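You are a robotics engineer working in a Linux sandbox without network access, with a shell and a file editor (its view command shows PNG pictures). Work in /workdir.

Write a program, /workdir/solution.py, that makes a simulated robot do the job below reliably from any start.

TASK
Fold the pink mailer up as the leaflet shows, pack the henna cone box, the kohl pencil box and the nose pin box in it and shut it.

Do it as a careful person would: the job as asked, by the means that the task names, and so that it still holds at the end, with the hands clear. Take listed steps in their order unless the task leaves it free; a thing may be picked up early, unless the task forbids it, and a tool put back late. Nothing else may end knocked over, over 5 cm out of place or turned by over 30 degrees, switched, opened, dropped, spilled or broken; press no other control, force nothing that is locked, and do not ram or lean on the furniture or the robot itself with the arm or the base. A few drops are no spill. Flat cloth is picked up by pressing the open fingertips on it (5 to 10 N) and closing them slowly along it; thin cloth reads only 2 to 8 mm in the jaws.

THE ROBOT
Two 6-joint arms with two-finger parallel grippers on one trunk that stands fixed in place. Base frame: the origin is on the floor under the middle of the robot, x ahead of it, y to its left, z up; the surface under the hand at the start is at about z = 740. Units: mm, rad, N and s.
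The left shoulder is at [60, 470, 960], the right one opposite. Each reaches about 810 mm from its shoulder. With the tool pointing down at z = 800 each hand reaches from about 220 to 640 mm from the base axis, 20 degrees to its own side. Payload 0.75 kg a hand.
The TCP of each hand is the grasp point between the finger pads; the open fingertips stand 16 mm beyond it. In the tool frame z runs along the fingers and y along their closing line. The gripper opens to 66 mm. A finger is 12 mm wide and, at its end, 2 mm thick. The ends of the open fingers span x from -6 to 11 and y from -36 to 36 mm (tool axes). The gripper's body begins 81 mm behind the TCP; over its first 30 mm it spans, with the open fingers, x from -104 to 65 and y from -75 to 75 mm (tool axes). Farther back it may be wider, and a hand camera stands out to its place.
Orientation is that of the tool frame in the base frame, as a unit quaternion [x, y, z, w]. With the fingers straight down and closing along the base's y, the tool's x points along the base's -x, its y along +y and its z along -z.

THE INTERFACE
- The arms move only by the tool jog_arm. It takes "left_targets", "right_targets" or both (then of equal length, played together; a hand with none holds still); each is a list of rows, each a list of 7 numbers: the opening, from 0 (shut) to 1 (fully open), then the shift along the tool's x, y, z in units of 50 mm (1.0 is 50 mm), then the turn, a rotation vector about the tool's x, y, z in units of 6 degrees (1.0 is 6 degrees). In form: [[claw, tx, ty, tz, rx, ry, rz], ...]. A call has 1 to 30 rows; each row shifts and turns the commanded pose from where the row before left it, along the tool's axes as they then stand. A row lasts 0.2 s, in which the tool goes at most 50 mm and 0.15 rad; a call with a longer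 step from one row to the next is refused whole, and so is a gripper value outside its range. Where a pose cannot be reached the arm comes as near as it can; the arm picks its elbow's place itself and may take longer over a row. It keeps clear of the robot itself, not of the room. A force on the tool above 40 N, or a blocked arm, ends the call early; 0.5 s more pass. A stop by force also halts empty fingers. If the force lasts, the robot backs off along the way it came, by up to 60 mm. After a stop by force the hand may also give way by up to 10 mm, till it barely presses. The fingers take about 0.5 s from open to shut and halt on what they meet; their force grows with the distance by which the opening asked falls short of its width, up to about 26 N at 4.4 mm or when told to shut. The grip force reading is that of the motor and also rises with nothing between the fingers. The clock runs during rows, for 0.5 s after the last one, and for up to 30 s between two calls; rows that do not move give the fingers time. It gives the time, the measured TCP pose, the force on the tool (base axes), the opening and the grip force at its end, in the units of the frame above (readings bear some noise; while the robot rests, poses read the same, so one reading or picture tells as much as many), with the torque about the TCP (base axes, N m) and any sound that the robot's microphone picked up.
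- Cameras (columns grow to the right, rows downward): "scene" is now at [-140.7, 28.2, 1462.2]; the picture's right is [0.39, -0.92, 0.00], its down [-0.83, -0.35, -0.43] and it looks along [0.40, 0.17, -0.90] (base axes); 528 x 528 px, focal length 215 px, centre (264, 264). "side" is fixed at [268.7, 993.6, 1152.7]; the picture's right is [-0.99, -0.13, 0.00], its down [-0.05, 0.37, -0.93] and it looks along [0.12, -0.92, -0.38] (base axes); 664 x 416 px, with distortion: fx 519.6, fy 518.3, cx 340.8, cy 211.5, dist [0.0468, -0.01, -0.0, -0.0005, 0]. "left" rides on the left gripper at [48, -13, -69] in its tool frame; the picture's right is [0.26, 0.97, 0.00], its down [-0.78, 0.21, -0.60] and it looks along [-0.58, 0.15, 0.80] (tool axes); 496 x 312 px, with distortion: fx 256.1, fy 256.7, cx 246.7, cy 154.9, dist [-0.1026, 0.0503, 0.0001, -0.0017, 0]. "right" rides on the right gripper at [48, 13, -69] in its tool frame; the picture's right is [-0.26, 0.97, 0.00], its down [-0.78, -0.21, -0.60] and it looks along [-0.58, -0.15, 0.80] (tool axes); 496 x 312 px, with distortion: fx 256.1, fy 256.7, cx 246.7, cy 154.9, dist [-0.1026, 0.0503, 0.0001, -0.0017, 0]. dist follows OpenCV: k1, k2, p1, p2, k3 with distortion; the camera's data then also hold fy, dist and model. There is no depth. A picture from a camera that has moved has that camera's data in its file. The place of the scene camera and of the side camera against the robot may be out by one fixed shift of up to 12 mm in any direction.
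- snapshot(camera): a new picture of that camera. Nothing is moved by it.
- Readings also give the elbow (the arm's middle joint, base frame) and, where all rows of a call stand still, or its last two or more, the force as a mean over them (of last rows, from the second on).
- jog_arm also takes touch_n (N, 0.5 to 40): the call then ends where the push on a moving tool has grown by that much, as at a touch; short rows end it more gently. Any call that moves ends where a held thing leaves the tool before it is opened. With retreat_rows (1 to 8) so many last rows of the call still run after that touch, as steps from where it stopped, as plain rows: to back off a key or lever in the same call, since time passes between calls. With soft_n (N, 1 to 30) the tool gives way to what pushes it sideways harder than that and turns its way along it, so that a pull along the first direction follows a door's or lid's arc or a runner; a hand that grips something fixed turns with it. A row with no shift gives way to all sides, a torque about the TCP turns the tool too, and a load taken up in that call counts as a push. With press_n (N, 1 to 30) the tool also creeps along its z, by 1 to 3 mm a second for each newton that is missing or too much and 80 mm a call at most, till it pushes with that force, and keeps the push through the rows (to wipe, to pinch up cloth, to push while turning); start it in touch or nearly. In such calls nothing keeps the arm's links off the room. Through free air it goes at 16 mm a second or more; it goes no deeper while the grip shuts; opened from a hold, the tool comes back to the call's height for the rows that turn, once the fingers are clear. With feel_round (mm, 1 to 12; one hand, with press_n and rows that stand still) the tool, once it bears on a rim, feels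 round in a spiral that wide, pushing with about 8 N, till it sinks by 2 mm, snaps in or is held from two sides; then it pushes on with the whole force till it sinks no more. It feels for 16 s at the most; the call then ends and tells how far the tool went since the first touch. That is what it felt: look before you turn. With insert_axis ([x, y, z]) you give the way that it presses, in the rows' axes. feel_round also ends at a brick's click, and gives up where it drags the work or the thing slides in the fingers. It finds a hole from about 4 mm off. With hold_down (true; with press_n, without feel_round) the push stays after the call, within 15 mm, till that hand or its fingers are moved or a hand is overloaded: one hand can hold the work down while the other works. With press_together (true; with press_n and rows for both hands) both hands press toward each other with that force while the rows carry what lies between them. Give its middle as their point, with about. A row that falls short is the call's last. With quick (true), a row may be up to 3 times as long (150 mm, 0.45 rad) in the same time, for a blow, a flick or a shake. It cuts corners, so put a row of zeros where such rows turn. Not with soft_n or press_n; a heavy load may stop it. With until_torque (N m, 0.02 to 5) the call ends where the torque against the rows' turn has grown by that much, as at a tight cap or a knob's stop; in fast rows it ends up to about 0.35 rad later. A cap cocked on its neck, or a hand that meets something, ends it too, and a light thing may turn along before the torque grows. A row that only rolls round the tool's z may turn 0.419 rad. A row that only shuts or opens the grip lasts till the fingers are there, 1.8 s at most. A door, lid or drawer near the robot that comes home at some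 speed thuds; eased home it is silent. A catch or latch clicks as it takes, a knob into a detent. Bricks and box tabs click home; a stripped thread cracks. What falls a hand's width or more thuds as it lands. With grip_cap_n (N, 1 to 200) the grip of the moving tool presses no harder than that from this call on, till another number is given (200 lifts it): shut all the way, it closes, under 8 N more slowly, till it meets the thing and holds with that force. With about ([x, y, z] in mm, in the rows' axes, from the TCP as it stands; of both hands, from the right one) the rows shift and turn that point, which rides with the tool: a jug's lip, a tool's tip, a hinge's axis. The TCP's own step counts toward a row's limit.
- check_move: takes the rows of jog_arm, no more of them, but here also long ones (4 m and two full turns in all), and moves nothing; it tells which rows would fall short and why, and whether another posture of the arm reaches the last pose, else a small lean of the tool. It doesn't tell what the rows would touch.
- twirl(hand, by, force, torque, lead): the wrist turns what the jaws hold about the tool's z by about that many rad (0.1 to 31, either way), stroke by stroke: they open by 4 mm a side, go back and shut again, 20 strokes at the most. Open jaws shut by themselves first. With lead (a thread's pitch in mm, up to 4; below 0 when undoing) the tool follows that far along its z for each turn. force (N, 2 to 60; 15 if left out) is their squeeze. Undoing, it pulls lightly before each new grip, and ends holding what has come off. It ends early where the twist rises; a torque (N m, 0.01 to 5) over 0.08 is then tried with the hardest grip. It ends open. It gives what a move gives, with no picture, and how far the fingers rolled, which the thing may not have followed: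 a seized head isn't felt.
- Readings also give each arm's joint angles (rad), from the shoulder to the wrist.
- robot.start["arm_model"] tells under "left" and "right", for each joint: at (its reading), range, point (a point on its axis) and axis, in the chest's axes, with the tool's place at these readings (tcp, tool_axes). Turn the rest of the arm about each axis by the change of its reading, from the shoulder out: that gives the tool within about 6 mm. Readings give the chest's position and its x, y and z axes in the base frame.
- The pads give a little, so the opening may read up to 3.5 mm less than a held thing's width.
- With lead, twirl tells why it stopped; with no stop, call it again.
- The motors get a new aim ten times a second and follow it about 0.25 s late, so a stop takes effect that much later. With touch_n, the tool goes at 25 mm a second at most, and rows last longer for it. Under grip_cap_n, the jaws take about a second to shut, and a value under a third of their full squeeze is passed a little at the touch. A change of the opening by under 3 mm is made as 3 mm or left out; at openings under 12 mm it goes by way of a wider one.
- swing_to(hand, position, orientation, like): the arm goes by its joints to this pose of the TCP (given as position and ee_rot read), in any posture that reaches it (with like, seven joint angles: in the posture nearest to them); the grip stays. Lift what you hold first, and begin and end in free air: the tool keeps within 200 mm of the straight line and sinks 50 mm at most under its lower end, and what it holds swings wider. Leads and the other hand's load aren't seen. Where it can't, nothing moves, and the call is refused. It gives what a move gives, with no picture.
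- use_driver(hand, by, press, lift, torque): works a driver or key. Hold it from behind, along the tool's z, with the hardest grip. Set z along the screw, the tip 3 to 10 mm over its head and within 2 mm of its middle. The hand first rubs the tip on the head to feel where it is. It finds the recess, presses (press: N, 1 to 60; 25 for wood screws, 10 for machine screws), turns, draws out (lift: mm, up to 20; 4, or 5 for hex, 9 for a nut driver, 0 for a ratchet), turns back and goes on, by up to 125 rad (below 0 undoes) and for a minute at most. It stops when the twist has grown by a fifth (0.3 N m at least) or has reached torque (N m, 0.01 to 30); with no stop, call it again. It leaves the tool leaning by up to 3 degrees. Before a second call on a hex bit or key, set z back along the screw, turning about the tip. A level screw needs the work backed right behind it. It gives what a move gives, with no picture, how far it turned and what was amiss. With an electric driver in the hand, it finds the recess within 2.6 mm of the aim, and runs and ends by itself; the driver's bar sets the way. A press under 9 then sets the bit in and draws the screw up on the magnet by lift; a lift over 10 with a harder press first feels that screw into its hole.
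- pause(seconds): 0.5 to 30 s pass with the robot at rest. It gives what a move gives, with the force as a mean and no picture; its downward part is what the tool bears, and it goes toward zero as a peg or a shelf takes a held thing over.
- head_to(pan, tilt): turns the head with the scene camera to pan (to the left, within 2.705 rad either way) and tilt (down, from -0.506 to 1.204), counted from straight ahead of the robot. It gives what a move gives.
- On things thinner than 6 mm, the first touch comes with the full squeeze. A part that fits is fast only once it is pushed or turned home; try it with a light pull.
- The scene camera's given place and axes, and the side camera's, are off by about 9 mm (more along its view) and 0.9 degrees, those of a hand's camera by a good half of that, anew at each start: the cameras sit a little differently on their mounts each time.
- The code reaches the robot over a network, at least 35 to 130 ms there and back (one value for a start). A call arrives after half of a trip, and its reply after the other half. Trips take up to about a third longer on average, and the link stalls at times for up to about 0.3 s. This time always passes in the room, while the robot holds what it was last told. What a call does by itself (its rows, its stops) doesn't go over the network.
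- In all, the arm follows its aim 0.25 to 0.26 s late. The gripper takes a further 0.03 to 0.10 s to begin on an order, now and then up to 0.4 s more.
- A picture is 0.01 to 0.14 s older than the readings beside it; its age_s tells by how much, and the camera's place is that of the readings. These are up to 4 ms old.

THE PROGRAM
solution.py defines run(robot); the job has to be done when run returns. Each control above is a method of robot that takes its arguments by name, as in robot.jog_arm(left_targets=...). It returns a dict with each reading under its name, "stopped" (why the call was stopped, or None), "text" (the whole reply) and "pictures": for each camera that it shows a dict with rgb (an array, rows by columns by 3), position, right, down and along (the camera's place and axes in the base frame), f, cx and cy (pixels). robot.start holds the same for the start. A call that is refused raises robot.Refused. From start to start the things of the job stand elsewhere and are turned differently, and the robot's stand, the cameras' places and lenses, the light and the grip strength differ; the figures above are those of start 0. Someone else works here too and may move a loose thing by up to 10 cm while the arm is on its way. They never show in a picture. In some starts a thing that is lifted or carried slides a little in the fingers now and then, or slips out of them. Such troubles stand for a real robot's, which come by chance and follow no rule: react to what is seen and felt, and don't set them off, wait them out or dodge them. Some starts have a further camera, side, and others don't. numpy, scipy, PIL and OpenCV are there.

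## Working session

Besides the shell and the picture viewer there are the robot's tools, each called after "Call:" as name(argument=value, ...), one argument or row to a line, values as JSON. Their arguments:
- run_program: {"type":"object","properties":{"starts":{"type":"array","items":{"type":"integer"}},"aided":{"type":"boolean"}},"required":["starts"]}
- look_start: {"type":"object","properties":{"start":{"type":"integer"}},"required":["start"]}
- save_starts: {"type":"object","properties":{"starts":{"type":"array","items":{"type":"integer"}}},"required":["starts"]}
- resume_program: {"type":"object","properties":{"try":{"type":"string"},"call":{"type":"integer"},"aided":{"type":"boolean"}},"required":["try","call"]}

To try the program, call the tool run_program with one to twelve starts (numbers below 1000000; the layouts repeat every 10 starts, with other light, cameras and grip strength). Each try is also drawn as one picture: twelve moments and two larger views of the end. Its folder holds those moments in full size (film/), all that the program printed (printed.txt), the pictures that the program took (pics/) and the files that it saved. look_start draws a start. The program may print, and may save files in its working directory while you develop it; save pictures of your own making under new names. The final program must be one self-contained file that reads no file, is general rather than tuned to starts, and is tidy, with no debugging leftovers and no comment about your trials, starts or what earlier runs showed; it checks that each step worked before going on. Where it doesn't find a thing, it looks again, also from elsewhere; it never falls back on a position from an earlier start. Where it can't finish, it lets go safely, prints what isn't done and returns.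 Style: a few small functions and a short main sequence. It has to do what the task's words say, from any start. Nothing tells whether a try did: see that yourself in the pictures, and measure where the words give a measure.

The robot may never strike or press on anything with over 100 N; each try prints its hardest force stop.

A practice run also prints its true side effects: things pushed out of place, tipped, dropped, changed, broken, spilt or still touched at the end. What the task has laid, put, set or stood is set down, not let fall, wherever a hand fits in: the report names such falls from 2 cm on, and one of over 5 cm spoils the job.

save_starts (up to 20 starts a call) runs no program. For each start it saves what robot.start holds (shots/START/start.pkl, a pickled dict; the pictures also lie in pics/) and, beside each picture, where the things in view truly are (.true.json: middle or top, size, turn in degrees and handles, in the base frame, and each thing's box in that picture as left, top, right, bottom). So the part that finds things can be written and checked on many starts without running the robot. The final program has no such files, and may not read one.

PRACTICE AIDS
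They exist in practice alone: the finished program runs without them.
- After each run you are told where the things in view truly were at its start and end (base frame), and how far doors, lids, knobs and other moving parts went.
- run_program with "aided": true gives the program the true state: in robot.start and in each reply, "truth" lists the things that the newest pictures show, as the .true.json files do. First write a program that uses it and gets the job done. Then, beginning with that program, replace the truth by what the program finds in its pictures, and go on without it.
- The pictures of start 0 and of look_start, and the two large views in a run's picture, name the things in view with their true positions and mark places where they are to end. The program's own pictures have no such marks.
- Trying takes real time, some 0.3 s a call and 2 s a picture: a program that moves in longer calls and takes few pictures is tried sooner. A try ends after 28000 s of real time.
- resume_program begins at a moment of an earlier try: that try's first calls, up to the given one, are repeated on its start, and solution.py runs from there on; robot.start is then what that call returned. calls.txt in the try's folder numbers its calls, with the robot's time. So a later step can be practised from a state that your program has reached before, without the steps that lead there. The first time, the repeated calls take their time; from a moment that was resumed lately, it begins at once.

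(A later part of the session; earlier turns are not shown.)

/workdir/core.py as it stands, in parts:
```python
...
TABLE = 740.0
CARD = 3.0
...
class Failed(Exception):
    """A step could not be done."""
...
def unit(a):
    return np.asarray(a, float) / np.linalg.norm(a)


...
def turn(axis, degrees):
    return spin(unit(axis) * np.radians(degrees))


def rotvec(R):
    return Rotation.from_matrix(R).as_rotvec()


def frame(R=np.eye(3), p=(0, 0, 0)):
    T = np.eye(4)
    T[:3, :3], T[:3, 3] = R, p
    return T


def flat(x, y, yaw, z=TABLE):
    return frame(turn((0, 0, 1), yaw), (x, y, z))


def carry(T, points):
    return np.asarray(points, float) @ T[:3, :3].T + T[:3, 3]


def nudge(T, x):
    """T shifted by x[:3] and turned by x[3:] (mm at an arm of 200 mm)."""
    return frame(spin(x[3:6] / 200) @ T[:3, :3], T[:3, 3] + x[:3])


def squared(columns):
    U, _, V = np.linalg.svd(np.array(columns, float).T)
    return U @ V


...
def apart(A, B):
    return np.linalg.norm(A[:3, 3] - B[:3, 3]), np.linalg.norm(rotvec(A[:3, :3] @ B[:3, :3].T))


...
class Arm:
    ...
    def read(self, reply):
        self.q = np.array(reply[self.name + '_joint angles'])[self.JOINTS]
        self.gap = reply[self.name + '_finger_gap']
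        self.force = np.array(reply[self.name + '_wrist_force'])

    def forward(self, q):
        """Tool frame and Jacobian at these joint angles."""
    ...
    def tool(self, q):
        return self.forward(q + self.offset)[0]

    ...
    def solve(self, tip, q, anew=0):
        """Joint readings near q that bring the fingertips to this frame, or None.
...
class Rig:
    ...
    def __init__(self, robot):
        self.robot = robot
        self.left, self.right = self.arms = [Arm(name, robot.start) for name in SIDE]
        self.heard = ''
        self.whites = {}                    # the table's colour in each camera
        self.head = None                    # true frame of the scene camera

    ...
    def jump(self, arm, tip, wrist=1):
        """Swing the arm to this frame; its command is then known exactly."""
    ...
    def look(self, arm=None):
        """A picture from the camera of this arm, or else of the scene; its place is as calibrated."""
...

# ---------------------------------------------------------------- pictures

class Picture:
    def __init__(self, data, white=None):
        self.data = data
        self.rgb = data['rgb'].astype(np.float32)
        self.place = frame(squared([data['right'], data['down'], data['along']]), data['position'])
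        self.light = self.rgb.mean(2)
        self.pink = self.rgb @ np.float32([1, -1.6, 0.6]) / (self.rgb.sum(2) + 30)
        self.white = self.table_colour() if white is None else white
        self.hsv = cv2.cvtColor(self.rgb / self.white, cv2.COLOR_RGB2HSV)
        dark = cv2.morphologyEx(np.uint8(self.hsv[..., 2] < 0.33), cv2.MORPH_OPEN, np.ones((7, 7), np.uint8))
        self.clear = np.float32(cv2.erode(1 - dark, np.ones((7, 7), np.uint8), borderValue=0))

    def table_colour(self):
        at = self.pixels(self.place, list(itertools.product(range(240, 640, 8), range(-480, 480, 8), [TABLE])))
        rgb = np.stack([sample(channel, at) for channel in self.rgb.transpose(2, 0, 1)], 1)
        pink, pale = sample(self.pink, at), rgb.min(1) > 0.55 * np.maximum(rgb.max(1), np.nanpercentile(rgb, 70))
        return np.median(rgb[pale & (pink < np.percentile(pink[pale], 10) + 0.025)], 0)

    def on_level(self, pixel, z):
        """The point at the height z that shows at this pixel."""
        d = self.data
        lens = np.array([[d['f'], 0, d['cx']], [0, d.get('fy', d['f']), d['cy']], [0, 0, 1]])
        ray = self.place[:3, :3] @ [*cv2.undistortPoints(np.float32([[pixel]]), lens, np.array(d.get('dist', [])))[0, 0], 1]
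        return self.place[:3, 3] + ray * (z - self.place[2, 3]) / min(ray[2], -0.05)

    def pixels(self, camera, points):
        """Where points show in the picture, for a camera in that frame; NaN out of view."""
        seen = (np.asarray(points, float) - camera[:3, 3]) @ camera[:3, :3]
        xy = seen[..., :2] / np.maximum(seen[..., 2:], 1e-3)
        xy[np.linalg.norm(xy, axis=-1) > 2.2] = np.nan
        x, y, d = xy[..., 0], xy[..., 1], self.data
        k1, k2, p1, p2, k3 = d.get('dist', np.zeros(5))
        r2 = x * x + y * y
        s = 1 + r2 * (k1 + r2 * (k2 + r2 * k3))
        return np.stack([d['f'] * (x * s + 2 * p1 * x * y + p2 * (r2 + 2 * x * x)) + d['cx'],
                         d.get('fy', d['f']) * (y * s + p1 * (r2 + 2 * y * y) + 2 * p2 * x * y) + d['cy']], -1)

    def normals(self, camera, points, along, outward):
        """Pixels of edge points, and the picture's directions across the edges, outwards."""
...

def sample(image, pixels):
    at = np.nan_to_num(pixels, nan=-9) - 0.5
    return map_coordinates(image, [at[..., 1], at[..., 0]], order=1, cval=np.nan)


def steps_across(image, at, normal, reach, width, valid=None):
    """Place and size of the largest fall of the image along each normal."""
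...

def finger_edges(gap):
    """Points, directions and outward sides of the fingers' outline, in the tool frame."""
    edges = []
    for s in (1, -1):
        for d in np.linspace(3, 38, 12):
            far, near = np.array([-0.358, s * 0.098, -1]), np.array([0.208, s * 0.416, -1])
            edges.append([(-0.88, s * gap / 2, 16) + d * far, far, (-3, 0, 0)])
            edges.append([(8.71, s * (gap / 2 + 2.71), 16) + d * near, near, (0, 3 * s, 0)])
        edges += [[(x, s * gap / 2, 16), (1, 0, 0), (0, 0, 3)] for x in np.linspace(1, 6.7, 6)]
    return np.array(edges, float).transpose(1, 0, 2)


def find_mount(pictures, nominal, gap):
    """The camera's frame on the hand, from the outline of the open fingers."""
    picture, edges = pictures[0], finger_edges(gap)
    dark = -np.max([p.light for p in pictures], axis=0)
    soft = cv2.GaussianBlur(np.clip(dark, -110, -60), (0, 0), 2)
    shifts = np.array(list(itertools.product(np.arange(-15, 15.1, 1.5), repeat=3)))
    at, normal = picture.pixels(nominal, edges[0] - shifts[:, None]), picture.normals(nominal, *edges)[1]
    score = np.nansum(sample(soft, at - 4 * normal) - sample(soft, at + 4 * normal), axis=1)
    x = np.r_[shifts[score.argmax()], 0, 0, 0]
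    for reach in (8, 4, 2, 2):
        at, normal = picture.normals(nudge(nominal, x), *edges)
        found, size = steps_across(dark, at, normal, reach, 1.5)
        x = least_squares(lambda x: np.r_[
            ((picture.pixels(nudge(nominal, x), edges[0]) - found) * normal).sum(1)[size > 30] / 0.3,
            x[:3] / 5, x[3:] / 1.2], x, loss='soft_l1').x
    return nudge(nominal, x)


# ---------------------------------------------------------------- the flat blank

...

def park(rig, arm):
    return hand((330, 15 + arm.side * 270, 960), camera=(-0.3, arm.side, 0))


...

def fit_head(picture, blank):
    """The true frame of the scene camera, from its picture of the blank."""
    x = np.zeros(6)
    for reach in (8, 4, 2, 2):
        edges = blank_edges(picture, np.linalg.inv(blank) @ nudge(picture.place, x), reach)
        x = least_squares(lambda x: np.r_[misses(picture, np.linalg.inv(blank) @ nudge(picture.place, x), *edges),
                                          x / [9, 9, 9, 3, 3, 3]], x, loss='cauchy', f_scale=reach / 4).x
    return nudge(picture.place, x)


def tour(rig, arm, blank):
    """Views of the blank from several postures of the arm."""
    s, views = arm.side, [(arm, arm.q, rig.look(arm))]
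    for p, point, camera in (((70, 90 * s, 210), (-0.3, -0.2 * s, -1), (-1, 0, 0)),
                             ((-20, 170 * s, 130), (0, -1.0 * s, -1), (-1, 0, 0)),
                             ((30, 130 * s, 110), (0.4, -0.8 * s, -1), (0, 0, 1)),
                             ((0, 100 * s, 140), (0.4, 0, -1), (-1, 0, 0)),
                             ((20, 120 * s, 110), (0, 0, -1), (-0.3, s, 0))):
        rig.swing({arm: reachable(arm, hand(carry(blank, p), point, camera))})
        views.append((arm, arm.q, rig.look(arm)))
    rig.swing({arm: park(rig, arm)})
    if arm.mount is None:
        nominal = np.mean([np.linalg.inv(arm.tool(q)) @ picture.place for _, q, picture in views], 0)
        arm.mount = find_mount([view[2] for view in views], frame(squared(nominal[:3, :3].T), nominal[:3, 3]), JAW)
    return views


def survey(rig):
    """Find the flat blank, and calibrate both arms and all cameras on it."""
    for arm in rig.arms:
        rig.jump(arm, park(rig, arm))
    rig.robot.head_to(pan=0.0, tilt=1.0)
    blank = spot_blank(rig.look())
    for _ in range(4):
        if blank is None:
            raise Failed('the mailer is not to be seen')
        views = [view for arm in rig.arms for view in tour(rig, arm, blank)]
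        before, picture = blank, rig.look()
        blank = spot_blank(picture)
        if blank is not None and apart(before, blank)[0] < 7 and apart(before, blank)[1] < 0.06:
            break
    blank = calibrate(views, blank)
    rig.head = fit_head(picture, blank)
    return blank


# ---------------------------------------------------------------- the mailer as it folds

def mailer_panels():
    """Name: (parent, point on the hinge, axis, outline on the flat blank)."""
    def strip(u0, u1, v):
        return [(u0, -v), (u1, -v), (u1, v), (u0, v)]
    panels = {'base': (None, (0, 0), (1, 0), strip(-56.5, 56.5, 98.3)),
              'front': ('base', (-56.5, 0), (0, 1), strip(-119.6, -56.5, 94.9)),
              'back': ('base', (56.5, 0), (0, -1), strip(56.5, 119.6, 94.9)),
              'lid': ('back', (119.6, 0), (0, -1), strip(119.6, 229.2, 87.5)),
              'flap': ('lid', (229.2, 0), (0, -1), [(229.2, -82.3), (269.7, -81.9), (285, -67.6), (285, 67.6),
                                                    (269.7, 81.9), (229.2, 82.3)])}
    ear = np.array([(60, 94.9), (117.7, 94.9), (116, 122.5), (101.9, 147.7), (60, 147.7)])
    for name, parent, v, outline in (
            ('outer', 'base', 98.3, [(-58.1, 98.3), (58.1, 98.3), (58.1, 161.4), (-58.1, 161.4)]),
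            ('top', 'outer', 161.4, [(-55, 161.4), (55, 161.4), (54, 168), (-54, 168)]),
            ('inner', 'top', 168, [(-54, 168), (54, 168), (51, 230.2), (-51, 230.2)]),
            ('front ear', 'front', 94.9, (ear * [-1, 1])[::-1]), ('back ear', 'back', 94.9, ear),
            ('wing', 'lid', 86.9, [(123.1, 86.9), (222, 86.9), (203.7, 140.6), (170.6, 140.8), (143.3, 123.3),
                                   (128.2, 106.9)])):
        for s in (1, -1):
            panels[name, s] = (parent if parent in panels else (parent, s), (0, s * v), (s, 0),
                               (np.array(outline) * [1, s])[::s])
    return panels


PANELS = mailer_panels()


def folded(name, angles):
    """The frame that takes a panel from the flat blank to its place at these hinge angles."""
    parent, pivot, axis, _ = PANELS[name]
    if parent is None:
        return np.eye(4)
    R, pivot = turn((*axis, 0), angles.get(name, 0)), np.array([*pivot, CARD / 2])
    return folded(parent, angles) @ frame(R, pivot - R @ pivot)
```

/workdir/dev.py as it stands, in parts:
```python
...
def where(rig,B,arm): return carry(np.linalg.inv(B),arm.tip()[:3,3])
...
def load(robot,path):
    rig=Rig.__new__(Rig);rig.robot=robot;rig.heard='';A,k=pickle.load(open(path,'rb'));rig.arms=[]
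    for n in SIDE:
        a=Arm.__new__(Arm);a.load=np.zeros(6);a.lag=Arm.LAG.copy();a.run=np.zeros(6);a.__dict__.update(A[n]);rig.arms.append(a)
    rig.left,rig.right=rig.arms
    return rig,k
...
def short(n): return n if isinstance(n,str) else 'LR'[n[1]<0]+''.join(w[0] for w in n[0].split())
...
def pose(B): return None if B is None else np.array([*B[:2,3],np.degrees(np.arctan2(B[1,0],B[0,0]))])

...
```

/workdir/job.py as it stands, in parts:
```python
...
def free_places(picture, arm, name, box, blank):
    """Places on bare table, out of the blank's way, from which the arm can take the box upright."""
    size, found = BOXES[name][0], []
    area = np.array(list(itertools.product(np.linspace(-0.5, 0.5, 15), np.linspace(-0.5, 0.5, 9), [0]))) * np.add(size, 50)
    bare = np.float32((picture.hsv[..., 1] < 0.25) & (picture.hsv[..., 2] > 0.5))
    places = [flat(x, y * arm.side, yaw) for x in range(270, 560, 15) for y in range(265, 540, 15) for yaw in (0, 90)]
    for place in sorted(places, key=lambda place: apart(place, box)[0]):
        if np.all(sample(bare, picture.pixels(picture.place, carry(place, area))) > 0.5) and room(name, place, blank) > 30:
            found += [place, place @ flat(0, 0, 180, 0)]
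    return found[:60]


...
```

View /workdir/v/a.png

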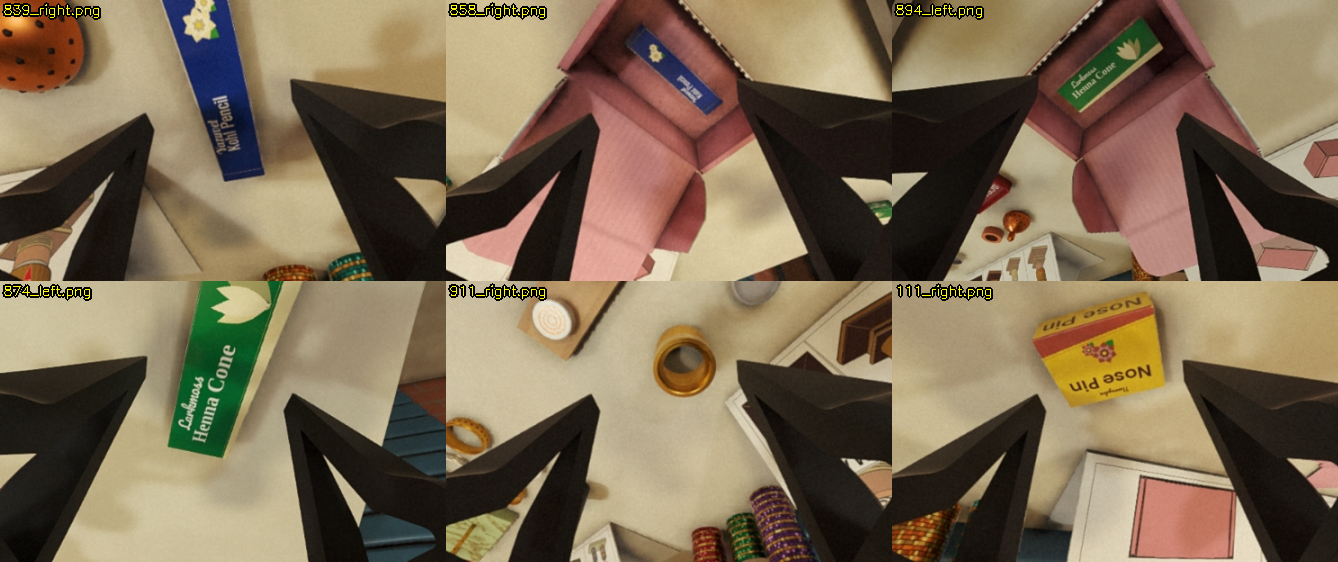

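```bash
cd /workdir && cp core.py core_070.py && cp job.py job_070.py && python - <<'E'
s=open('core.py').read()
a=s.index('# ---------------------------------------------------------------- pictures')
head=s[:a]
finger=s[s.index('def finger_edges'):s.index('# ---------------------------------------------------------------- the flat blank')]
finger=finger.replace("picture.pixels(nominal, edges[0] - shifts[:, None]), picture.normals(nominal, *edges)[1]","picture.pixels(edges[0] - shifts[:, None], nominal), picture.normals(*edges, nominal)[1]")
finger=finger.replace("picture.normals(nudge(nominal, x), *edges)","picture.normals(*edges, nudge(nominal, x))").replace("picture.pixels(nudge(nominal, x), edges[0])","picture.pixels(edges[0], nudge(nominal, x))")
steps=s[s.index('def sample('):s.index('def finger_edges')]
park=s[s.index('def park('):s.index('def fit_head')]
tour=s[s.index('def tour('):s.index('def survey')]
new=head+'''# ---------------------------------------------------------------- pictures

class Picture:
    """A camera's picture, with its colours taken against that of the table."""

    def __init__(self, data, white=None):
        self.data, self.rgb = data, np.float32(data['rgb'])
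        self.place = frame(squared([data['right'], data['down'], data['along']]), data['position'])
        self.white = self.table_colour() if white is None else white
        self.light = self.rgb.mean(2)
        self.hsv = cv2.cvtColor(self.rgb / self.white, cv2.COLOR_RGB2HSV)
        self.pink = np.clip(self.rgb / self.white @ np.float32([1, -1.6, 0.6]), 0, 0.4)
        self.lit = np.float32(cv2.blur(self.hsv[..., 2], (5, 5)) > 0.4)
        dark = cv2.morphologyEx(np.uint8(self.hsv[..., 2] < 0.33), cv2.MORPH_OPEN, np.ones((7, 7), np.uint8))
        self.clear = np.float32(cv2.erode(1 - dark, np.ones((7, 7), np.uint8), borderValue=0))

    def table_colour(self):
        at = self.pixels(list(itertools.product(range(240, 640, 8), range(-480, 480, 8), [TABLE])))
        rgb = np.stack([sample(channel, at) for channel in self.rgb.transpose(2, 0, 1)], 1)
        rgb = rgb[rgb.min(1) > 0.55 * np.maximum(rgb.max(1), np.nanpercentile(rgb, 70))]
        pink = rgb @ (1, -1.6, 0.6) / rgb.sum(1)
        return np.median(rgb[pink < np.percentile(pink, 10) + 0.03], 0)

    def votes(self):
        """1 where the picture shows pink card, -1 where it shows the table, 0 where that cannot be told."""
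        hue, saturation, _ = self.hsv.transpose(2, 0, 1)
        card = (self.pink > 0.13) & ((hue > 290) | (hue < 20))
        return self.lit * (np.float32(card) - ((self.pink < 0.11) & (saturation < 0.35)))

    def pixels(self, points, place=None):
        """Where points show in the picture; NaN far out of view."""
        place, d = self.place if place is None else place, self.data
        seen = (np.asarray(points, float) - place[:3, 3]) @ place[:3, :3]
        xy = seen[..., :2] / np.maximum(seen[..., 2:], 1e-3)
        xy[np.linalg.norm(xy, axis=-1) > 2.2] = np.nan
        x, y, (k1, k2, p1, p2, k3) = xy[..., 0], xy[..., 1], d.get('dist', np.zeros(5))
        r2 = x * x + y * y
        s = 1 + r2 * (k1 + r2 * (k2 + r2 * k3))
        return np.stack([d['f'] * (x * s + 2 * p1 * x * y + p2 * (r2 + 2 * x * x)) + d['cx'],
                         d.get('fy', d['f']) * (y * s + p1 * (r2 + 2 * y * y) + 2 * p2 * x * y) + d['cy']], -1)

    def normals(self, points, along, outward, place=None):
        """Pixels of edge points, and the picture's directions across the edges, outwards."""
        at = self.pixels(points, place)
        tangent = self.pixels(points + 0.5 * along, place) - at
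        normal = tangent[:, ::-1] * [1, -1] / (np.linalg.norm(tangent, axis=1, keepdims=True) + 1e-9)
        return at, normal * np.sign(((self.pixels(points + outward, place) - at) * normal).sum(1))[:, None]

    def on_level(self, pixel, z):
        """The point at the height z that shows at this pixel."""
        d = self.data
        lens = np.array([[d['f'], 0, d['cx']], [0, d.get('fy', d['f']), d['cy']], [0, 0, 1]])
        x, y = cv2.undistortPoints(np.float32([[pixel]]), lens, np.array(d.get('dist', [])))[0, 0]
        ray = self.place[:3, :3] @ (x, y, 1)
        return self.place[:3, 3] + ray * (z - self.place[2, 3]) / min(ray[2], -0.05)


'''+steps+finger+'''# ---------------------------------------------------------------- the mailer

def mailer_panels():
    """Name: (parent, point on the hinge, axis, outline), on the flat blank with x towards the lid."""
    def both_sides(*half):
        return np.array([(u, -v) for u, v in half] + [*half[::-1]])
    panels = {'base': (None, (0, 0), (1, 0), both_sides((-56.5, 98.3), (56.5, 98.3))),
              'front': ('base', (-56.5, 0), (0, 1), both_sides((-119.6, 94.9), (-56.5, 94.9))),
              'back': ('base', (56.5, 0), (0, -1), both_sides((56.5, 94.9), (119.6, 94.9))),
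              'lid': ('back', (119.6, 0), (0, -1), both_sides((119.6, 87.5), (229.2, 87.5))),
              'flap': ('lid', (229.2, 0), (0, -1), both_sides((229.2, 82.3), (269.7, 81.9), (278.9, 75.3), (285, 67.6)))}
    ear = np.array([(60, 94.9), (117.7, 94.9), (116, 122.5), (101.9, 147.7), (60, 147.7)])
    for name, parent, v, outline in (
            ('outer', 'base', 98.3, [(-58.1, 98.3), (58.1, 98.3), (58.1, 161.4), (-58.1, 161.4)]),
            ('top', 'outer', 161.4, [(-55, 161.4), (55, 161.4), (54, 168), (-54, 168)]),
            ('inner', 'top', 168, [(-54, 168), (54, 168), (51, 230.2), (-51, 230.2)]),
            ('front ear', 'front', 94.9, (ear * [-1, 1])[::-1]), ('back ear', 'back', 94.9, ear),
            ('wing', 'lid', 86.9, [(122, 86.9), (222, 86.9), (203.7, 140.6), (170.6, 140.8), (164.6, 138.6),
                                   (143.3, 123.3), (128.2, 106.9)])):
        for s in (1, -1):
            panels[name, s] = (parent if parent in panels else (parent, s), (0, s * v), (s, 0),
                               (np.array(outline) * [1, s])[::s])
    return panels


def rim(outline):
    """Points along a panel's outline, with the edge's direction and its outward side at each."""
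    edges = []
    for a, b in zip(outline, np.roll(outline, -1, 0)):
        count, d = int(np.linalg.norm(b - a) / 5) + 1, unit(b - a)
        edges += [[(*(a + (b - a) * (k + 0.5) / count), CARD / 2), (*d, 0), (d[1], -d[0], 0)] for k in range(count)]
    return np.array(edges).transpose(1, 0, 2)


PANELS = mailer_panels()
HINGES = list(PANELS)[1:]
RIMS = {name: rim(panel[3]) for name, panel in PANELS.items()}


def folded(name, angles):
    """The frame that takes a panel from the flat blank to its place at these hinge angles."""
    parent, pivot, axis, _ = PANELS[name]
    if parent is None:
        return np.eye(4)
    R, pivot = turn((*axis, 0), angles.get(name, 0)), np.array([*pivot, CARD / 2])
    return folded(parent, angles) @ frame(R, pivot - R @ pivot)


def shadow(picture, base, angles):
    """Where the mailer shows in the picture."""
    mask = np.zeros(picture.pink.shape, np.float32)
    for name in PANELS:
        at = picture.pixels(carry(base @ folded(name, angles), RIMS[name][0])) - 0.5
        at = at[~np.isnan(at[:, 0])]
        if len(at) > 2:
            cv2.fillPoly(mask, [np.int32(at * 8)], 1, shift=3)
    return mask


def silhouette(picture, base, angles, reach):
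    """Points on the mailer's outline in the picture, the pixels at which they are found, their normals,
    and how the points move with the base's x, y and yaw and with each hinge."""
    frames, parts = {name: base @ folded(name, angles) for name in PANELS}, []
    for name, T in frames.items():
        points, along, outward = RIMS[name]
        eye = carry(np.linalg.inv(T), picture.place[:3, 3]) - points
        points = carry(T, points + np.outer(((eye * outward).sum(1) < 0) * np.sign(eye[:, 2]), (0, 0, CARD / 2)))
        rates = np.zeros((len(points), 3, 3 + len(HINGES)))
        rates[:, :2, :2], rates[:, :, 2] = np.eye(2), np.cross((0, 0, np.pi / 180), points - base[:3, 3])
        while name != 'base':
            parent, pivot, axis, _ = PANELS[name]
            lever = points - carry(frames[name], (*pivot, CARD / 2))
            rates[:, :, 3 + HINGES.index(name)] = np.cross(frames[name][:3, :2] @ np.radians(axis), lever)
            name = parent
        parts.append((points, along @ T[:3, :3].T, outward @ T[:3, :3].T, rates))
    points, along, outward, rates = map(np.concatenate, zip(*parts))
    (at, normal), mask = picture.normals(points, along, outward), shadow(picture, base, angles)
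    found, size = steps_across(picture.pink, at, normal, reach, 1.5, picture.lit)
    good = (size > 0.1) & (sample(mask, at + 2 * normal) + sample(mask, at + 5 * normal) < 0.1)
    good &= (sample(mask, at - 3 * normal) > 0.9) & (sample(picture.pink, found + 3 * normal) < 0.15)
    good &= sample(picture.clear, found) > 0.5
    return points[good], found[good], normal[good], rates[good]


def misses(picture, points, found, normal, place=None):
    return np.nan_to_num(((picture.pixels(points, place) - found) * normal).sum(1))


def fit_mailer(pictures, base, angles):
    """The base's frame and the hinge angles that fit the mailer's outline in the pictures.

    Hinges expected at 0 or 90 degrees are held there by the table or by other panels; the others spring."""
    x = first = np.array([*base[:2, 3], np.degrees(rotvec(base[:3, :3])[2]), *[angles.get(h, 0) for h in HINGES]])
    firm = np.r_[0.05, 0.05, 0.2, np.where(first[3:] % 90 == 0, 0.7, 0.1)] ** 2
    for reach in (18, 12, 8, 5, 3, 3):
        matrix, pull = np.diag(firm), firm * (first - x)
        for picture in pictures:
            coarse = np.linalg.norm(picture.place[:3, 3] - base[:3, 3]) / picture.data['f']
            points, found, normal, rates = silhouette(picture, flat(*x[:3]), dict(zip(HINGES, x[3:])), int(reach / coarse) + 2)
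            miss = misses(picture, points, found, normal)
            slope = np.stack([misses(picture, points + step, found, normal) - miss for step in np.eye(3)], 1)
            noise = 0.3 ** 2 + (slope ** 2).sum(1)
            J, weight = np.einsum('ni,nij->nj', slope, rates), 0.2 / (noise + (2.5 * miss / reach) ** 2)
            matrix, pull = matrix + (J.T * weight) @ J, pull - (J.T * weight) @ miss
        x = x + np.linalg.solve(matrix, pull)
    return flat(*x[:3]), dict(zip(HINGES, x[3:]))


def agreement(pictures, base, angles):
    """The area, in square cm, of pink less table in the pictures where the mailer should show."""
    return sum((shadow(p, base, angles) * p.votes()).sum()
               * (np.linalg.norm(p.place[:3, 3] - base[:3, 3]) / p.data['f']) ** 2 for p in pictures) / 100


def spot_blank(picture):
    """Rough frame of the flat blank in a picture of the scene camera."""
    places = np.stack(np.meshgrid(range(100, 800, 4), range(-620, 680, 4), [TABLE + CARD], indexing='ij'), -1)
    view, best = np.nan_to_num(sample(picture.votes(), picture.pixels(places[:, :, 0]))), (0.45, None)
    for yaw in range(-180, 180, 3):
        shape = np.zeros((161, 161), np.float32)
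        for panel in PANELS.values():
            cv2.fillPoly(shape, [np.int32(panel[3] @ turn((0, 0, 1), yaw)[1::-1, :2].T / 4 + 80.5)], 1)
        score = cv2.filter2D(view, -1, shape, borderType=cv2.BORDER_CONSTANT) / shape.sum()
        if score.max() > best[0]:
            best = score.max(), flat(*places.reshape(-1, 3)[score.argmax(), :2], yaw)
    return best[1]


# ---------------------------------------------------------------- calibration

def fit_camera(picture, blank, reaches, doubt):
    """Move the picture's camera till the flat blank's outline fits; gives the points that do."""
    first, x = picture.place, np.zeros(6)
    for reach in reaches:
        edges = silhouette(picture, blank, {}, reach)[:3]
        x = least_squares(lambda x: np.r_[misses(picture, *edges, nudge(first, x)), x / doubt],
                          x, loss='cauchy', f_scale=reach / 5, max_nfev=15).x
        picture.place = nudge(first, x)
    return [part[np.abs(misses(picture, *edges)) < 0.7] for part in edges]


def sight(arm, q, picture, blank):
    """The blank's outline in a hand's picture, however far the arm's readings are out."""
    tries = []
    for first in (36, 24, 14):
        picture.place = arm.tool(q) @ arm.mount
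        tries.append(fit_camera(picture, blank, (first, 14, 8, 5, 3), 20))
    points, found, normal = max(tries, key=lambda edges: len(edges[0]))
    return arm, q, picture, (carry(np.linalg.inv(blank), points), found, normal)


def calibrate(rig):
    """Fit the joint offsets of both arms to all their sights of the blank; gives its latest frame."""
    def placed(x):
        return [blank @ flat(*own, 0) for (blank, _), own in zip(rig.surveys, x[24:].reshape(-1, 3))]

    def residuals(x):
        own, out = dict(zip(rig.arms, x[:24].reshape(2, 12))), [x[24:] / 20]
        for blank, (_, sights) in zip(placed(x), rig.surveys):
            for arm, q, picture, edges in sights:
                camera = arm.forward(q + own[arm][:6] / 200)[0] @ nudge(arm.mount, own[arm][6:])
                out.append(misses(picture, *edges, np.linalg.inv(blank) @ camera) / 3)
        return np.concatenate(out + [own[arm] / [3, 3, 3, 8, 8, 8, 0.4, 0.4, 0.4, 1, 1, 1] for arm in rig.arms])

    x = least_squares(residuals, np.zeros(24 + 3 * len(rig.surveys)), loss='soft_l1', f_scale=0.5, max_nfev=30).x
    print('calibrate', x, [len(s[3][0]) for s in rig.surveys[-1][1]], residuals(x).std() * 3)
    for arm, own in zip(rig.arms, x[:24].reshape(2, 12)):
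        arm.offset, arm.mount = own[:6] / 200, nudge(arm.mount, own[6:])
    return placed(x)[-1]


'''+park+tour+'''def survey(rig):
    """Find the flat blank, and calibrate both arms and all cameras on it."""
    blank = spot_blank(rig.look())
    for _ in range(4):
        if blank is None:
            raise Failed('the mailer is not to be seen')
        views = [view for arm in rig.arms for view in tour(rig, arm, blank)]
        before, picture = blank, rig.look()
        blank = spot_blank(picture)
        if blank is not None and apart(before, blank)[0] < 9 and apart(before, blank)[1] < 0.06:
            break
    rig.surveys.append((blank, [sight(*view, blank) for view in views]))
    rig.base = calibrate(rig)
    fit_camera(picture, rig.base, (8, 4, 3, 3), np.array([9, 9, 9, 3, 3, 3]))
    rig.head = picture.place


def get_ready(rig):
    for arm in rig.arms:
        rig.jump(arm, park(rig, arm))
    rig.robot.head_to(pan=0.0, tilt=1.0)
'''
new=new.replace("        self.head = None ","        self.surveys = []\n        self.head = None ")
open('core.py','w').write(new)
for f in ('boxes.py','job.py'):
    s=open(f).read().replace("picture.pixels(picture.place, ","picture.pixels(");open(f,'w').write(s)
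E
cat > ev.py <<'E'
from dev import *
import glob,sys,time
def views(run):
    for f in sorted(glob.glob(f'runs/{run}*/view*.pkl')):
        v=pickle.load(open(f,'rb'));P=[]
        for p in v['pics']:
            q=Picture({**p['data'],'rgb':cv2.imdecode(p['data']['rgb'],1)},p['white']);q.place=p['place'];P.append(q)
        v['P']=P;v['k']=int(f[-7:-4]);yield v
def overlay(p,B,A,scene=False):
    im=p.data['rgb'][:,:,::-1].copy();z=3 if scene else 1
    if scene: im=cv2.resize(im,None,fx=3,fy=3,interpolation=cv2.INTER_CUBIC)
    pts,found,n,_=silhouette(p,B,A,4)
    for a in p.pixels(pts): cv2.circle(im,tuple(np.int32(a*z)),1,(255,0,0),-1)
    return im[570:882,544:1040] if scene else im
if __name__=='__main__':
  rng=np.random.default_rng(0)
  for run in sys.argv[1:]:
    A={};B=None;out=[]
    for v in views(run):
        A.update(v['A']);T=v['B']
        g={h:(0 if abs(a)<2.5 else 90 if abs(a-90)<2.5 else a+rng.normal()*6) for h,a in A.items()}
        t=time.time();Bf,Af=fit_mailer(v['P'],T@flat(*rng.normal(size=3)*[5,5,2],0),g)
        e=pose(Bf)-pose(T);bad={short(h):round(Af[h]-A[h]) for h in A if abs(Af[h]-A[h])>6}
        out.append(f"{v['k']}{v['tag'].split('.')[-1][:7]} {e[0]:.1f},{e[1]:.1f},{e[2]:.1f}")
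    print(run,' | '.join(out),time.time()-t)
E
python ev.py 069_start20 069_start21
```

```text
069_start20 1clear_w -0.5,-0.1,-0.1 | 2clear_w -0.0,0.3,-0.1 | 3clear_w -0.2,0.6,-0.1 | 4clear_w 0.2,0.8,0.1 | 5clear_w 0.4,0.5,-0.0 | 6bring_h -0.0,0.7,0.0 | 7drag 0.6,-0.6,-0.1 | 8bring_h 0.5,-0.4,0.2 | 9drag 0.8,-0.8,0.0 | 10bring_h -0.3,-0.3,0.0 | 11fold_fr -0.5,-0.3,0.0 | 12stand_u 0.9,-1.4,0.0 | 13stand_u 1.4,-0.8,-0.1 | 14fold_fr 0.7,-0.9,-0.1 | 15ears 1.0,-0.9,-0.4 | 16fold_fr 0.9,-0.8,-0.1 | 17stand_u 0.6,-1.0,-0.2 | 18stand_u 0.8,-0.1,-0.2 | 19fold_ba 0.5,-0.0,-0.2 | 20ears 0.2,-0.5,-0.1 | 21fold_fr 0.7,-0.6,-0.1 | 22stand_u 0.4,-0.8,-0.1 | 23stand_u 0.3,-0.0,-0.1 | 24fold_ba 0.5,-0.6,-0.3 | 25prep_l 0.6,-0.1,-0.1 | 26stand_u 0.6,-0.3,-0.1 | 27stand_u 0.0,-0.7,-0.2 | 28crease_ 0.6,-0.8,-0.0 | 29nudge_f 0.5,-0.7,-0.1 | 30raise_b 0.9,0.5,-0.0 | 31raise_b 0.9,0.0,-0.1 | 32close_s 0.7,-0.5,-0.2 | 33bend_li 2.1,-1.5,-0.7 | 34press_t 2.2,-1.0,0.0 | 35stand_u 0.8,-1.1,-0.1 | 36stand_u 0.9,-1.2,0.1 | 37crease_ 1.2,-0.8,-0.0 | 38close_s 0.9,-0.3,0.1 | 39press_t 1.3,-0.1,-0.2 | 40hold_si -0.0,-1.3,0.2 | 41fold_wi 0.4,-0.5,0.3 | 42hold_si 0.1,-1.3,0.3 | 43fold_wi 0.7,-1.1,0.3 | 44pack_bo 0.5,-0.0,-0.3 | 45pack_bo 0.2,-0.5,0.0 0.16585469245910645
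069_start21 1clear_w 0.1,-0.7,0.0 | 2clear_w -0.0,-0.4,0.1 | 3clear_w 0.3,-0.5,-0.0 | 4clear_w 1.0,-0.3,0.0 | 5clear_w 0.6,-0.4,-0.0 | 6bring_h 0.3,-0.2,-0.0 | 7drag 0.7,-0.7,-0.2 | 8bring_h 0.3,-0.6,-0.0 | 9drag 0.6,-0.5,-0.1 | 10bring_h -0.9,-0.3,0.2 | 11fold_fr -1.2,-0.2,0.2 | 12stand_u 0.0,-0.8,0.0 | 13stand_u 0.2,-0.5,0.0 | 14fold_fr 0.3,-1.0,0.2 | 15ears -0.3,-0.9,0.2 | 16fold_fr 0.4,-0.6,0.1 | 17stand_u 0.6,-1.0,0.1 | 18stand_u -0.0,-0.0,0.0 | 19fold_ba 0.0,0.4,0.0 | 20ears 0.3,-0.5,0.0 | 21fold_fr 0.0,-0.2,-0.2 | 22stand_u 0.1,-0.7,-0.0 | 23stand_u -0.4,0.7,-0.3 | 24fold_ba -0.3,-0.3,-0.1 | 25prep_l 0.1,-0.5,0.1 | 26stand_u 0.2,-1.4,0.0 | 27stand_u 0.3,-0.5,-0.1 | 28crease_ 0.7,0.1,-0.1 | 29nudge_f 1.0,-0.7,0.0 | 30raise_b 0.2,0.3,0.0 | 31raise_b -0.1,-0.1,0.0 | 32close_s -0.5,0.1,0.1 | 33bend_li 0.8,0.4,-0.2 | 34press_t 1.6,-1.3,0.4 | 35stand_u 0.6,-1.0,0.1 | 36stand_u 0.9,-0.8,-0.1 | 37stand_u 0.9,-0.6,-0.2 | 38stand_u 0.9,-0.4,-0.1 0.18703365325927734
```

```bash
cd /workdir && cat > ev2.py <<'E'
from ev import *
rng=np.random.default_rng(0)
for run in sys.argv[1:]:
    A={};out=[];E=[]
    for v in views(run):
        A.update(v['A']);T=v['B']
        if not any(abs(a)>3 for a in A.values()): continue
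        errs=[]
        for k in range(5):
            g={h:(0 if abs(a)<2.5 else 90 if abs(a-90)<2.5 else a+rng.choice([-12,12])) for h,a in A.items()}
            Bf,Af=fit_mailer(v['P'],T@flat(*rng.normal(size=3)*[9,9,3],0),g)
            E.append((np.abs(pose(Bf)-pose(T)).max().round(1),v['k']));errs.append([Af[h]-A[h] for h in A])
        e=np.abs(errs).max(0)
        out.append(f"{v['k']}{v['tag'].split('.')[-1][:7]} "+','.join(f'{short(h)}{x:.0f}' for h,x in zip(A,e) if x>4))
    print(run,' | '.join(out));print([(float(a),b) for a,b in sorted(E)[-8:]])
E
python ev2.py 069_start20 070
```

```text
069_start20 13stand_u  | 14fold_fr  | 15ears front10 | 16fold_fr front21 | 17stand_u Lfe12,front23 | 18stand_u Lfe13,front19 | 19fold_ba Lfe14,front19 | 20ears Lfe12 | 21fold_fr Lfe12,front19 | 22stand_u Lfe7,Rfe14 | 23stand_u Lfe12,front17,Rfe12 | 24fold_ba Lfe12,front19,Rfe12 | 25prep_l Lfe13,Rfe11 | 26stand_u Lfe14,Rfe11 | 27stand_u Lt11,Li12,Lfe13,front18,Rfe12,Rbe11 | 28crease_ Lt10,Li10,Lfe12,front18,Rfe12,Rbe12 | 29nudge_f Li15,Lfe12,front18,Rfe12,Rbe4 | 30raise_b Lfe14,front7,Rfe13,Rbe13 | 31raise_b Lfe12,front7,Rfe13,Rbe13 | 32close_s Li14,Lfe19,front15,Rfe12 | 33bend_li Lt28,Li13,front14,Rfe12 | 34press_t Lt13,Li13,front15,lid5,Rfe12 | 35stand_u Rfe12 | 36stand_u Rfe12 | 37crease_ Rt11,Rfe12,Ri14 | 38close_s back16,Ro45,Rt23,Rfe12,Ri16 | 39press_t Lt11,Li14,Rt13,Ri12 | 40hold_si Lt15,Li12,Rt12,Ri12 | 41fold_wi Lt12,Li12,Rt13,Ri12 | 42hold_si Lt26,Li13,lid6,Rt36,Ri12 | 43fold_wi Lt12,Li12,Rt13,Ri12 | 44pack_bo Lt34,Li16,Rt26,Ri14 | 45pack_bo Lt11,Li12,Rt15,Ri17
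[(2.2, 33), (2.2, 33), (2.2, 34), (2.2, 34), (2.2, 34), (2.3, 34), (2.6, 38), (4.6, 37)]
070 1pack_bo Rt35,Lt32,Ri14,Li12 | 2pack_bo Rt12,Lt12,Ri12,Li12 | 3pack_bo Rt19,Lt41,Ri12,Li13 | 4pack_bo Rt13,Lt11,Ri12,Li12 | 5pack_bo Rt30,Lt40,Ri13,Li33
[(1.3, 4), (1.3, 4), (1.3, 4), (1.4, 3), (1.6, 1), (1.7, 1), (2.3, 1), (10.2, 1)]
```

```bash
cd /workdir && cat > ev3.py <<'E'
from ev import *
want={15:['front'],17:[('front ear',1)],20:[('back ear',1)],22:[('front ear',-1)],25:[('back ear',-1)],29:[('inner',1),('outer',1)],32:['back'],34:['lid'],38:[('inner',-1),('outer',-1)],40:[('outer',-1),('inner',1)],42:[('wing',1)],44:[('wing',-1),'flap']}
A={}
for v in views(sys.argv[1]):
    A.update(v['A'])
    for h in want.get(v['k'],[]):
        r=np.arange(-80,61,10);s=np.array([agreement(v['P'],v['B'],{**A,h:A[h]+d}) for d in r]);print(v['k'],short(h),round(A[h]),(s-s[8]).round().astype(int),round(s[8]))
E
python ev3.py 069_start20
```

```text
15 front 81 [-263 -247 -223 -192 -148  -96  -50  -27    0    7    7    7    1  -23  -25] 953
17 Lfe 85 [-14  -3   0   0   0   0   0   0   0   0   0   0   0   0   0] 1474
20 Lbe 88 [-43 -39 -35 -28 -19 -11  -7  -3   0   1   0   0   0   0   0] 1748
22 Rfe 84 [-12  -1   0   0   0   0   0   0   0   0   0   0   0   0   0] 1432
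25 Rbe 85 [-54 -50 -43 -35 -25 -16 -11  -5   0  -2  -5  -9 -13 -17 -20] 1914
29 Li 68 [-276 -243 -194 -134  -67  -20   -9   -2    0   -5   -8   -9   -8   -7   -6] 1185
29 Lo 49 [-230 -242 -241 -224 -184 -121  -71  -38    0  -44  -88 -120 -129 -132 -132] 1185
32 back 88 [-329 -309 -308 -325 -329 -275 -208 -115    0 -213 -473 -655 -750 -754 -778] 1396
34 lid -50 [-602 -542 -451 -361 -272 -185 -103  -25    0  -45  -82 -102 -129 -153 -161] 1111
38 Ri 59 [ -84  -97 -105 -107 -105  -94  -74  -43    0   48   96  110  110  115  118] 1137
38 Ro 4 [ 77  53  30   7 -15 -30 -36 -28   0  50 118 154 190 186 136] 1137
40 Ro 90 [-115 -104  -90  -73  -54  -37  -25  -12    0   -5   -5   -5   -5   -5   -5] 1148
40 Li 93 [  0   0   0   0   0   0   0   0   0  -1  -8 -22 -34 -45 -53] 1148
42 Lw 90 [-103  -85  -67  -46  -25  -20  -13   -5    0   -5  -12  -19  -28  -38  -43] 1586
44 Rw 90 [-100  -82  -65  -46  -32  -26  -18  -10    0   -5  -12  -19  -28  -37  -41] 1562
44 flap 0 [-228 -190 -150 -113  -80  -52  -28  -12    0   -3  -14  -27  -47  -76 -109] 1562
```

```bash
cd /workdir && python - <<'E'
from dev import *
import glob
for r in ('069_start20','069_start21'):
    L={};out=[]
    for f in sorted(glob.glob(f'runs/{r}/view*.pkl')):
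        v=pickle.load(open(f,'rb'));n={k:a for k,a in v['A'].items() if abs(a-L.get(k,0))>=3};L.update(n)
        if n: out.append(f"{f[-6:-4]}{v['tag'].split('.')[-1][:9]} "+','.join(f'{short(k)}{a:.0f}' for k,a in n.items()))
    print(' | '.join(out))
E
grep -h "==\|crease" runs/061*/printed.txt | cut -c1-150
```

```text
13stand_up front23 | 14fold_fron front78 | 17stand_up Lfe85 | 18stand_up Lbe31 | 19fold_back Lbe83 | 20ears Lbe88 | 22stand_up Rfe84 | 23stand_up Rbe28 | 24fold_back Rbe84 | 27stand_up Li14,Lt14 | 28crease_si Li72,Lo4 | 29nudge_fro Li68,Lt2,Lo49 | 31raise_bac front83 | 32close_sid Rbe90,back88 | 33bend_lid_ Lfe90,Li122,Lo90,Lt58 | 34press_top lid-50 | 35stand_up Li92,Lt88,front87 | 36stand_up Rfe81 | 37crease_si Ri67,Rt23,Ro4 | 38close_sid Ri59,Rt10 | 39press_top Ri120,Rfe90,Ro90,Rt59 | 40hold_side Rt86,Ri93 | 42hold_side Lw90 | 43fold_wing lid-44 | 44pack_box Rw90 | 45pack_box lid-40,back91
14fold_fron front82 | 15ears Lfe-10,Rfe-10 | 17stand_up Lfe85 | 18stand_up Lbe32 | 19fold_back Lbe88 | 22stand_up Rfe82 | 23stand_up Rbe28 | 24fold_back Rbe84 | 27stand_up Li14,Lt13 | 28crease_si Li65,Lo7 | 29nudge_fro Lt5,Lo49 | 31raise_bac front85 | 32close_sid Rbe90,back89 | 33bend_lid_ Lfe90,Li121,Lt58,Lo90 | 34press_top lid-54 | 35stand_up Li93,Lt87,back86 | 37stand_up front88
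[1] == raise_lid [359.6  21.   -1. ] Rt=79 Ro=90 Ri=101 Rbe=90 Rw=90 Lw=91 front=90 back=91 lid=-16 Lt=75 F [ 5 -1 -2] [-1 -2 27] gap 0 66
[2] crease25 [359.9  20.7  -1.3] flap=11 lid=-11 F [ 4 -4  1] [-1 -2 27] gap 8 66
[3] crease55 [363.5  22.2  -3.4] flap=41 lid=-17 F [ 2 -3  1] [ 1 -3 21] gap 8 66
[4] crease88 [363.5  22.6  -3.4] flap=76 lid=-27 F [ 1 -1  6] [ 2  1 24] gap 6 66
[5] crease122 [363.5  22.6  -3.3] flap=114 lid=-44 F [2 0 8] [ 2 -1 23] gap 6 66
[6] == crease_flap [363.4  22.8  -3.3] Rt=79 Ro=90 Ri=101 Rw=90 flap=66 front=90 lid=-16 back=90 Lw=91 Lt=75 Li=104 Lo=90 F [ 2 -5 -1] [ 2  0 24] gap 
[13] == tuck_flap [363.3  22.9  -3.2] Rt=79 Ro=90 Ri=101 Rw=90 front=89 back=90 lid=-16 flap=66 Lt=75 Lw=91 Li=104 Lo=90 F [ 1  0 -3] [ 2  0 24] gap 0
[19] == press_lid [363.2  22.9  -3.2] Rt=78 Ro=90 Ri=101 Rw=90 flap=66 lid=-16 front=89 Lw=91 back=90 Lt=75 Li=104 Lo=90 F [ 0 -1 -2] [ 1  0 23] gap 0
[20] == done [363.3  23.3  -3.1] Lw=91 Lt=75 Rw=90 Lo=90 Li=104 Rt=78 flap=66 Ro=90 F [ 4 -1  0] [ 0  1 -3] gap 0 66
```

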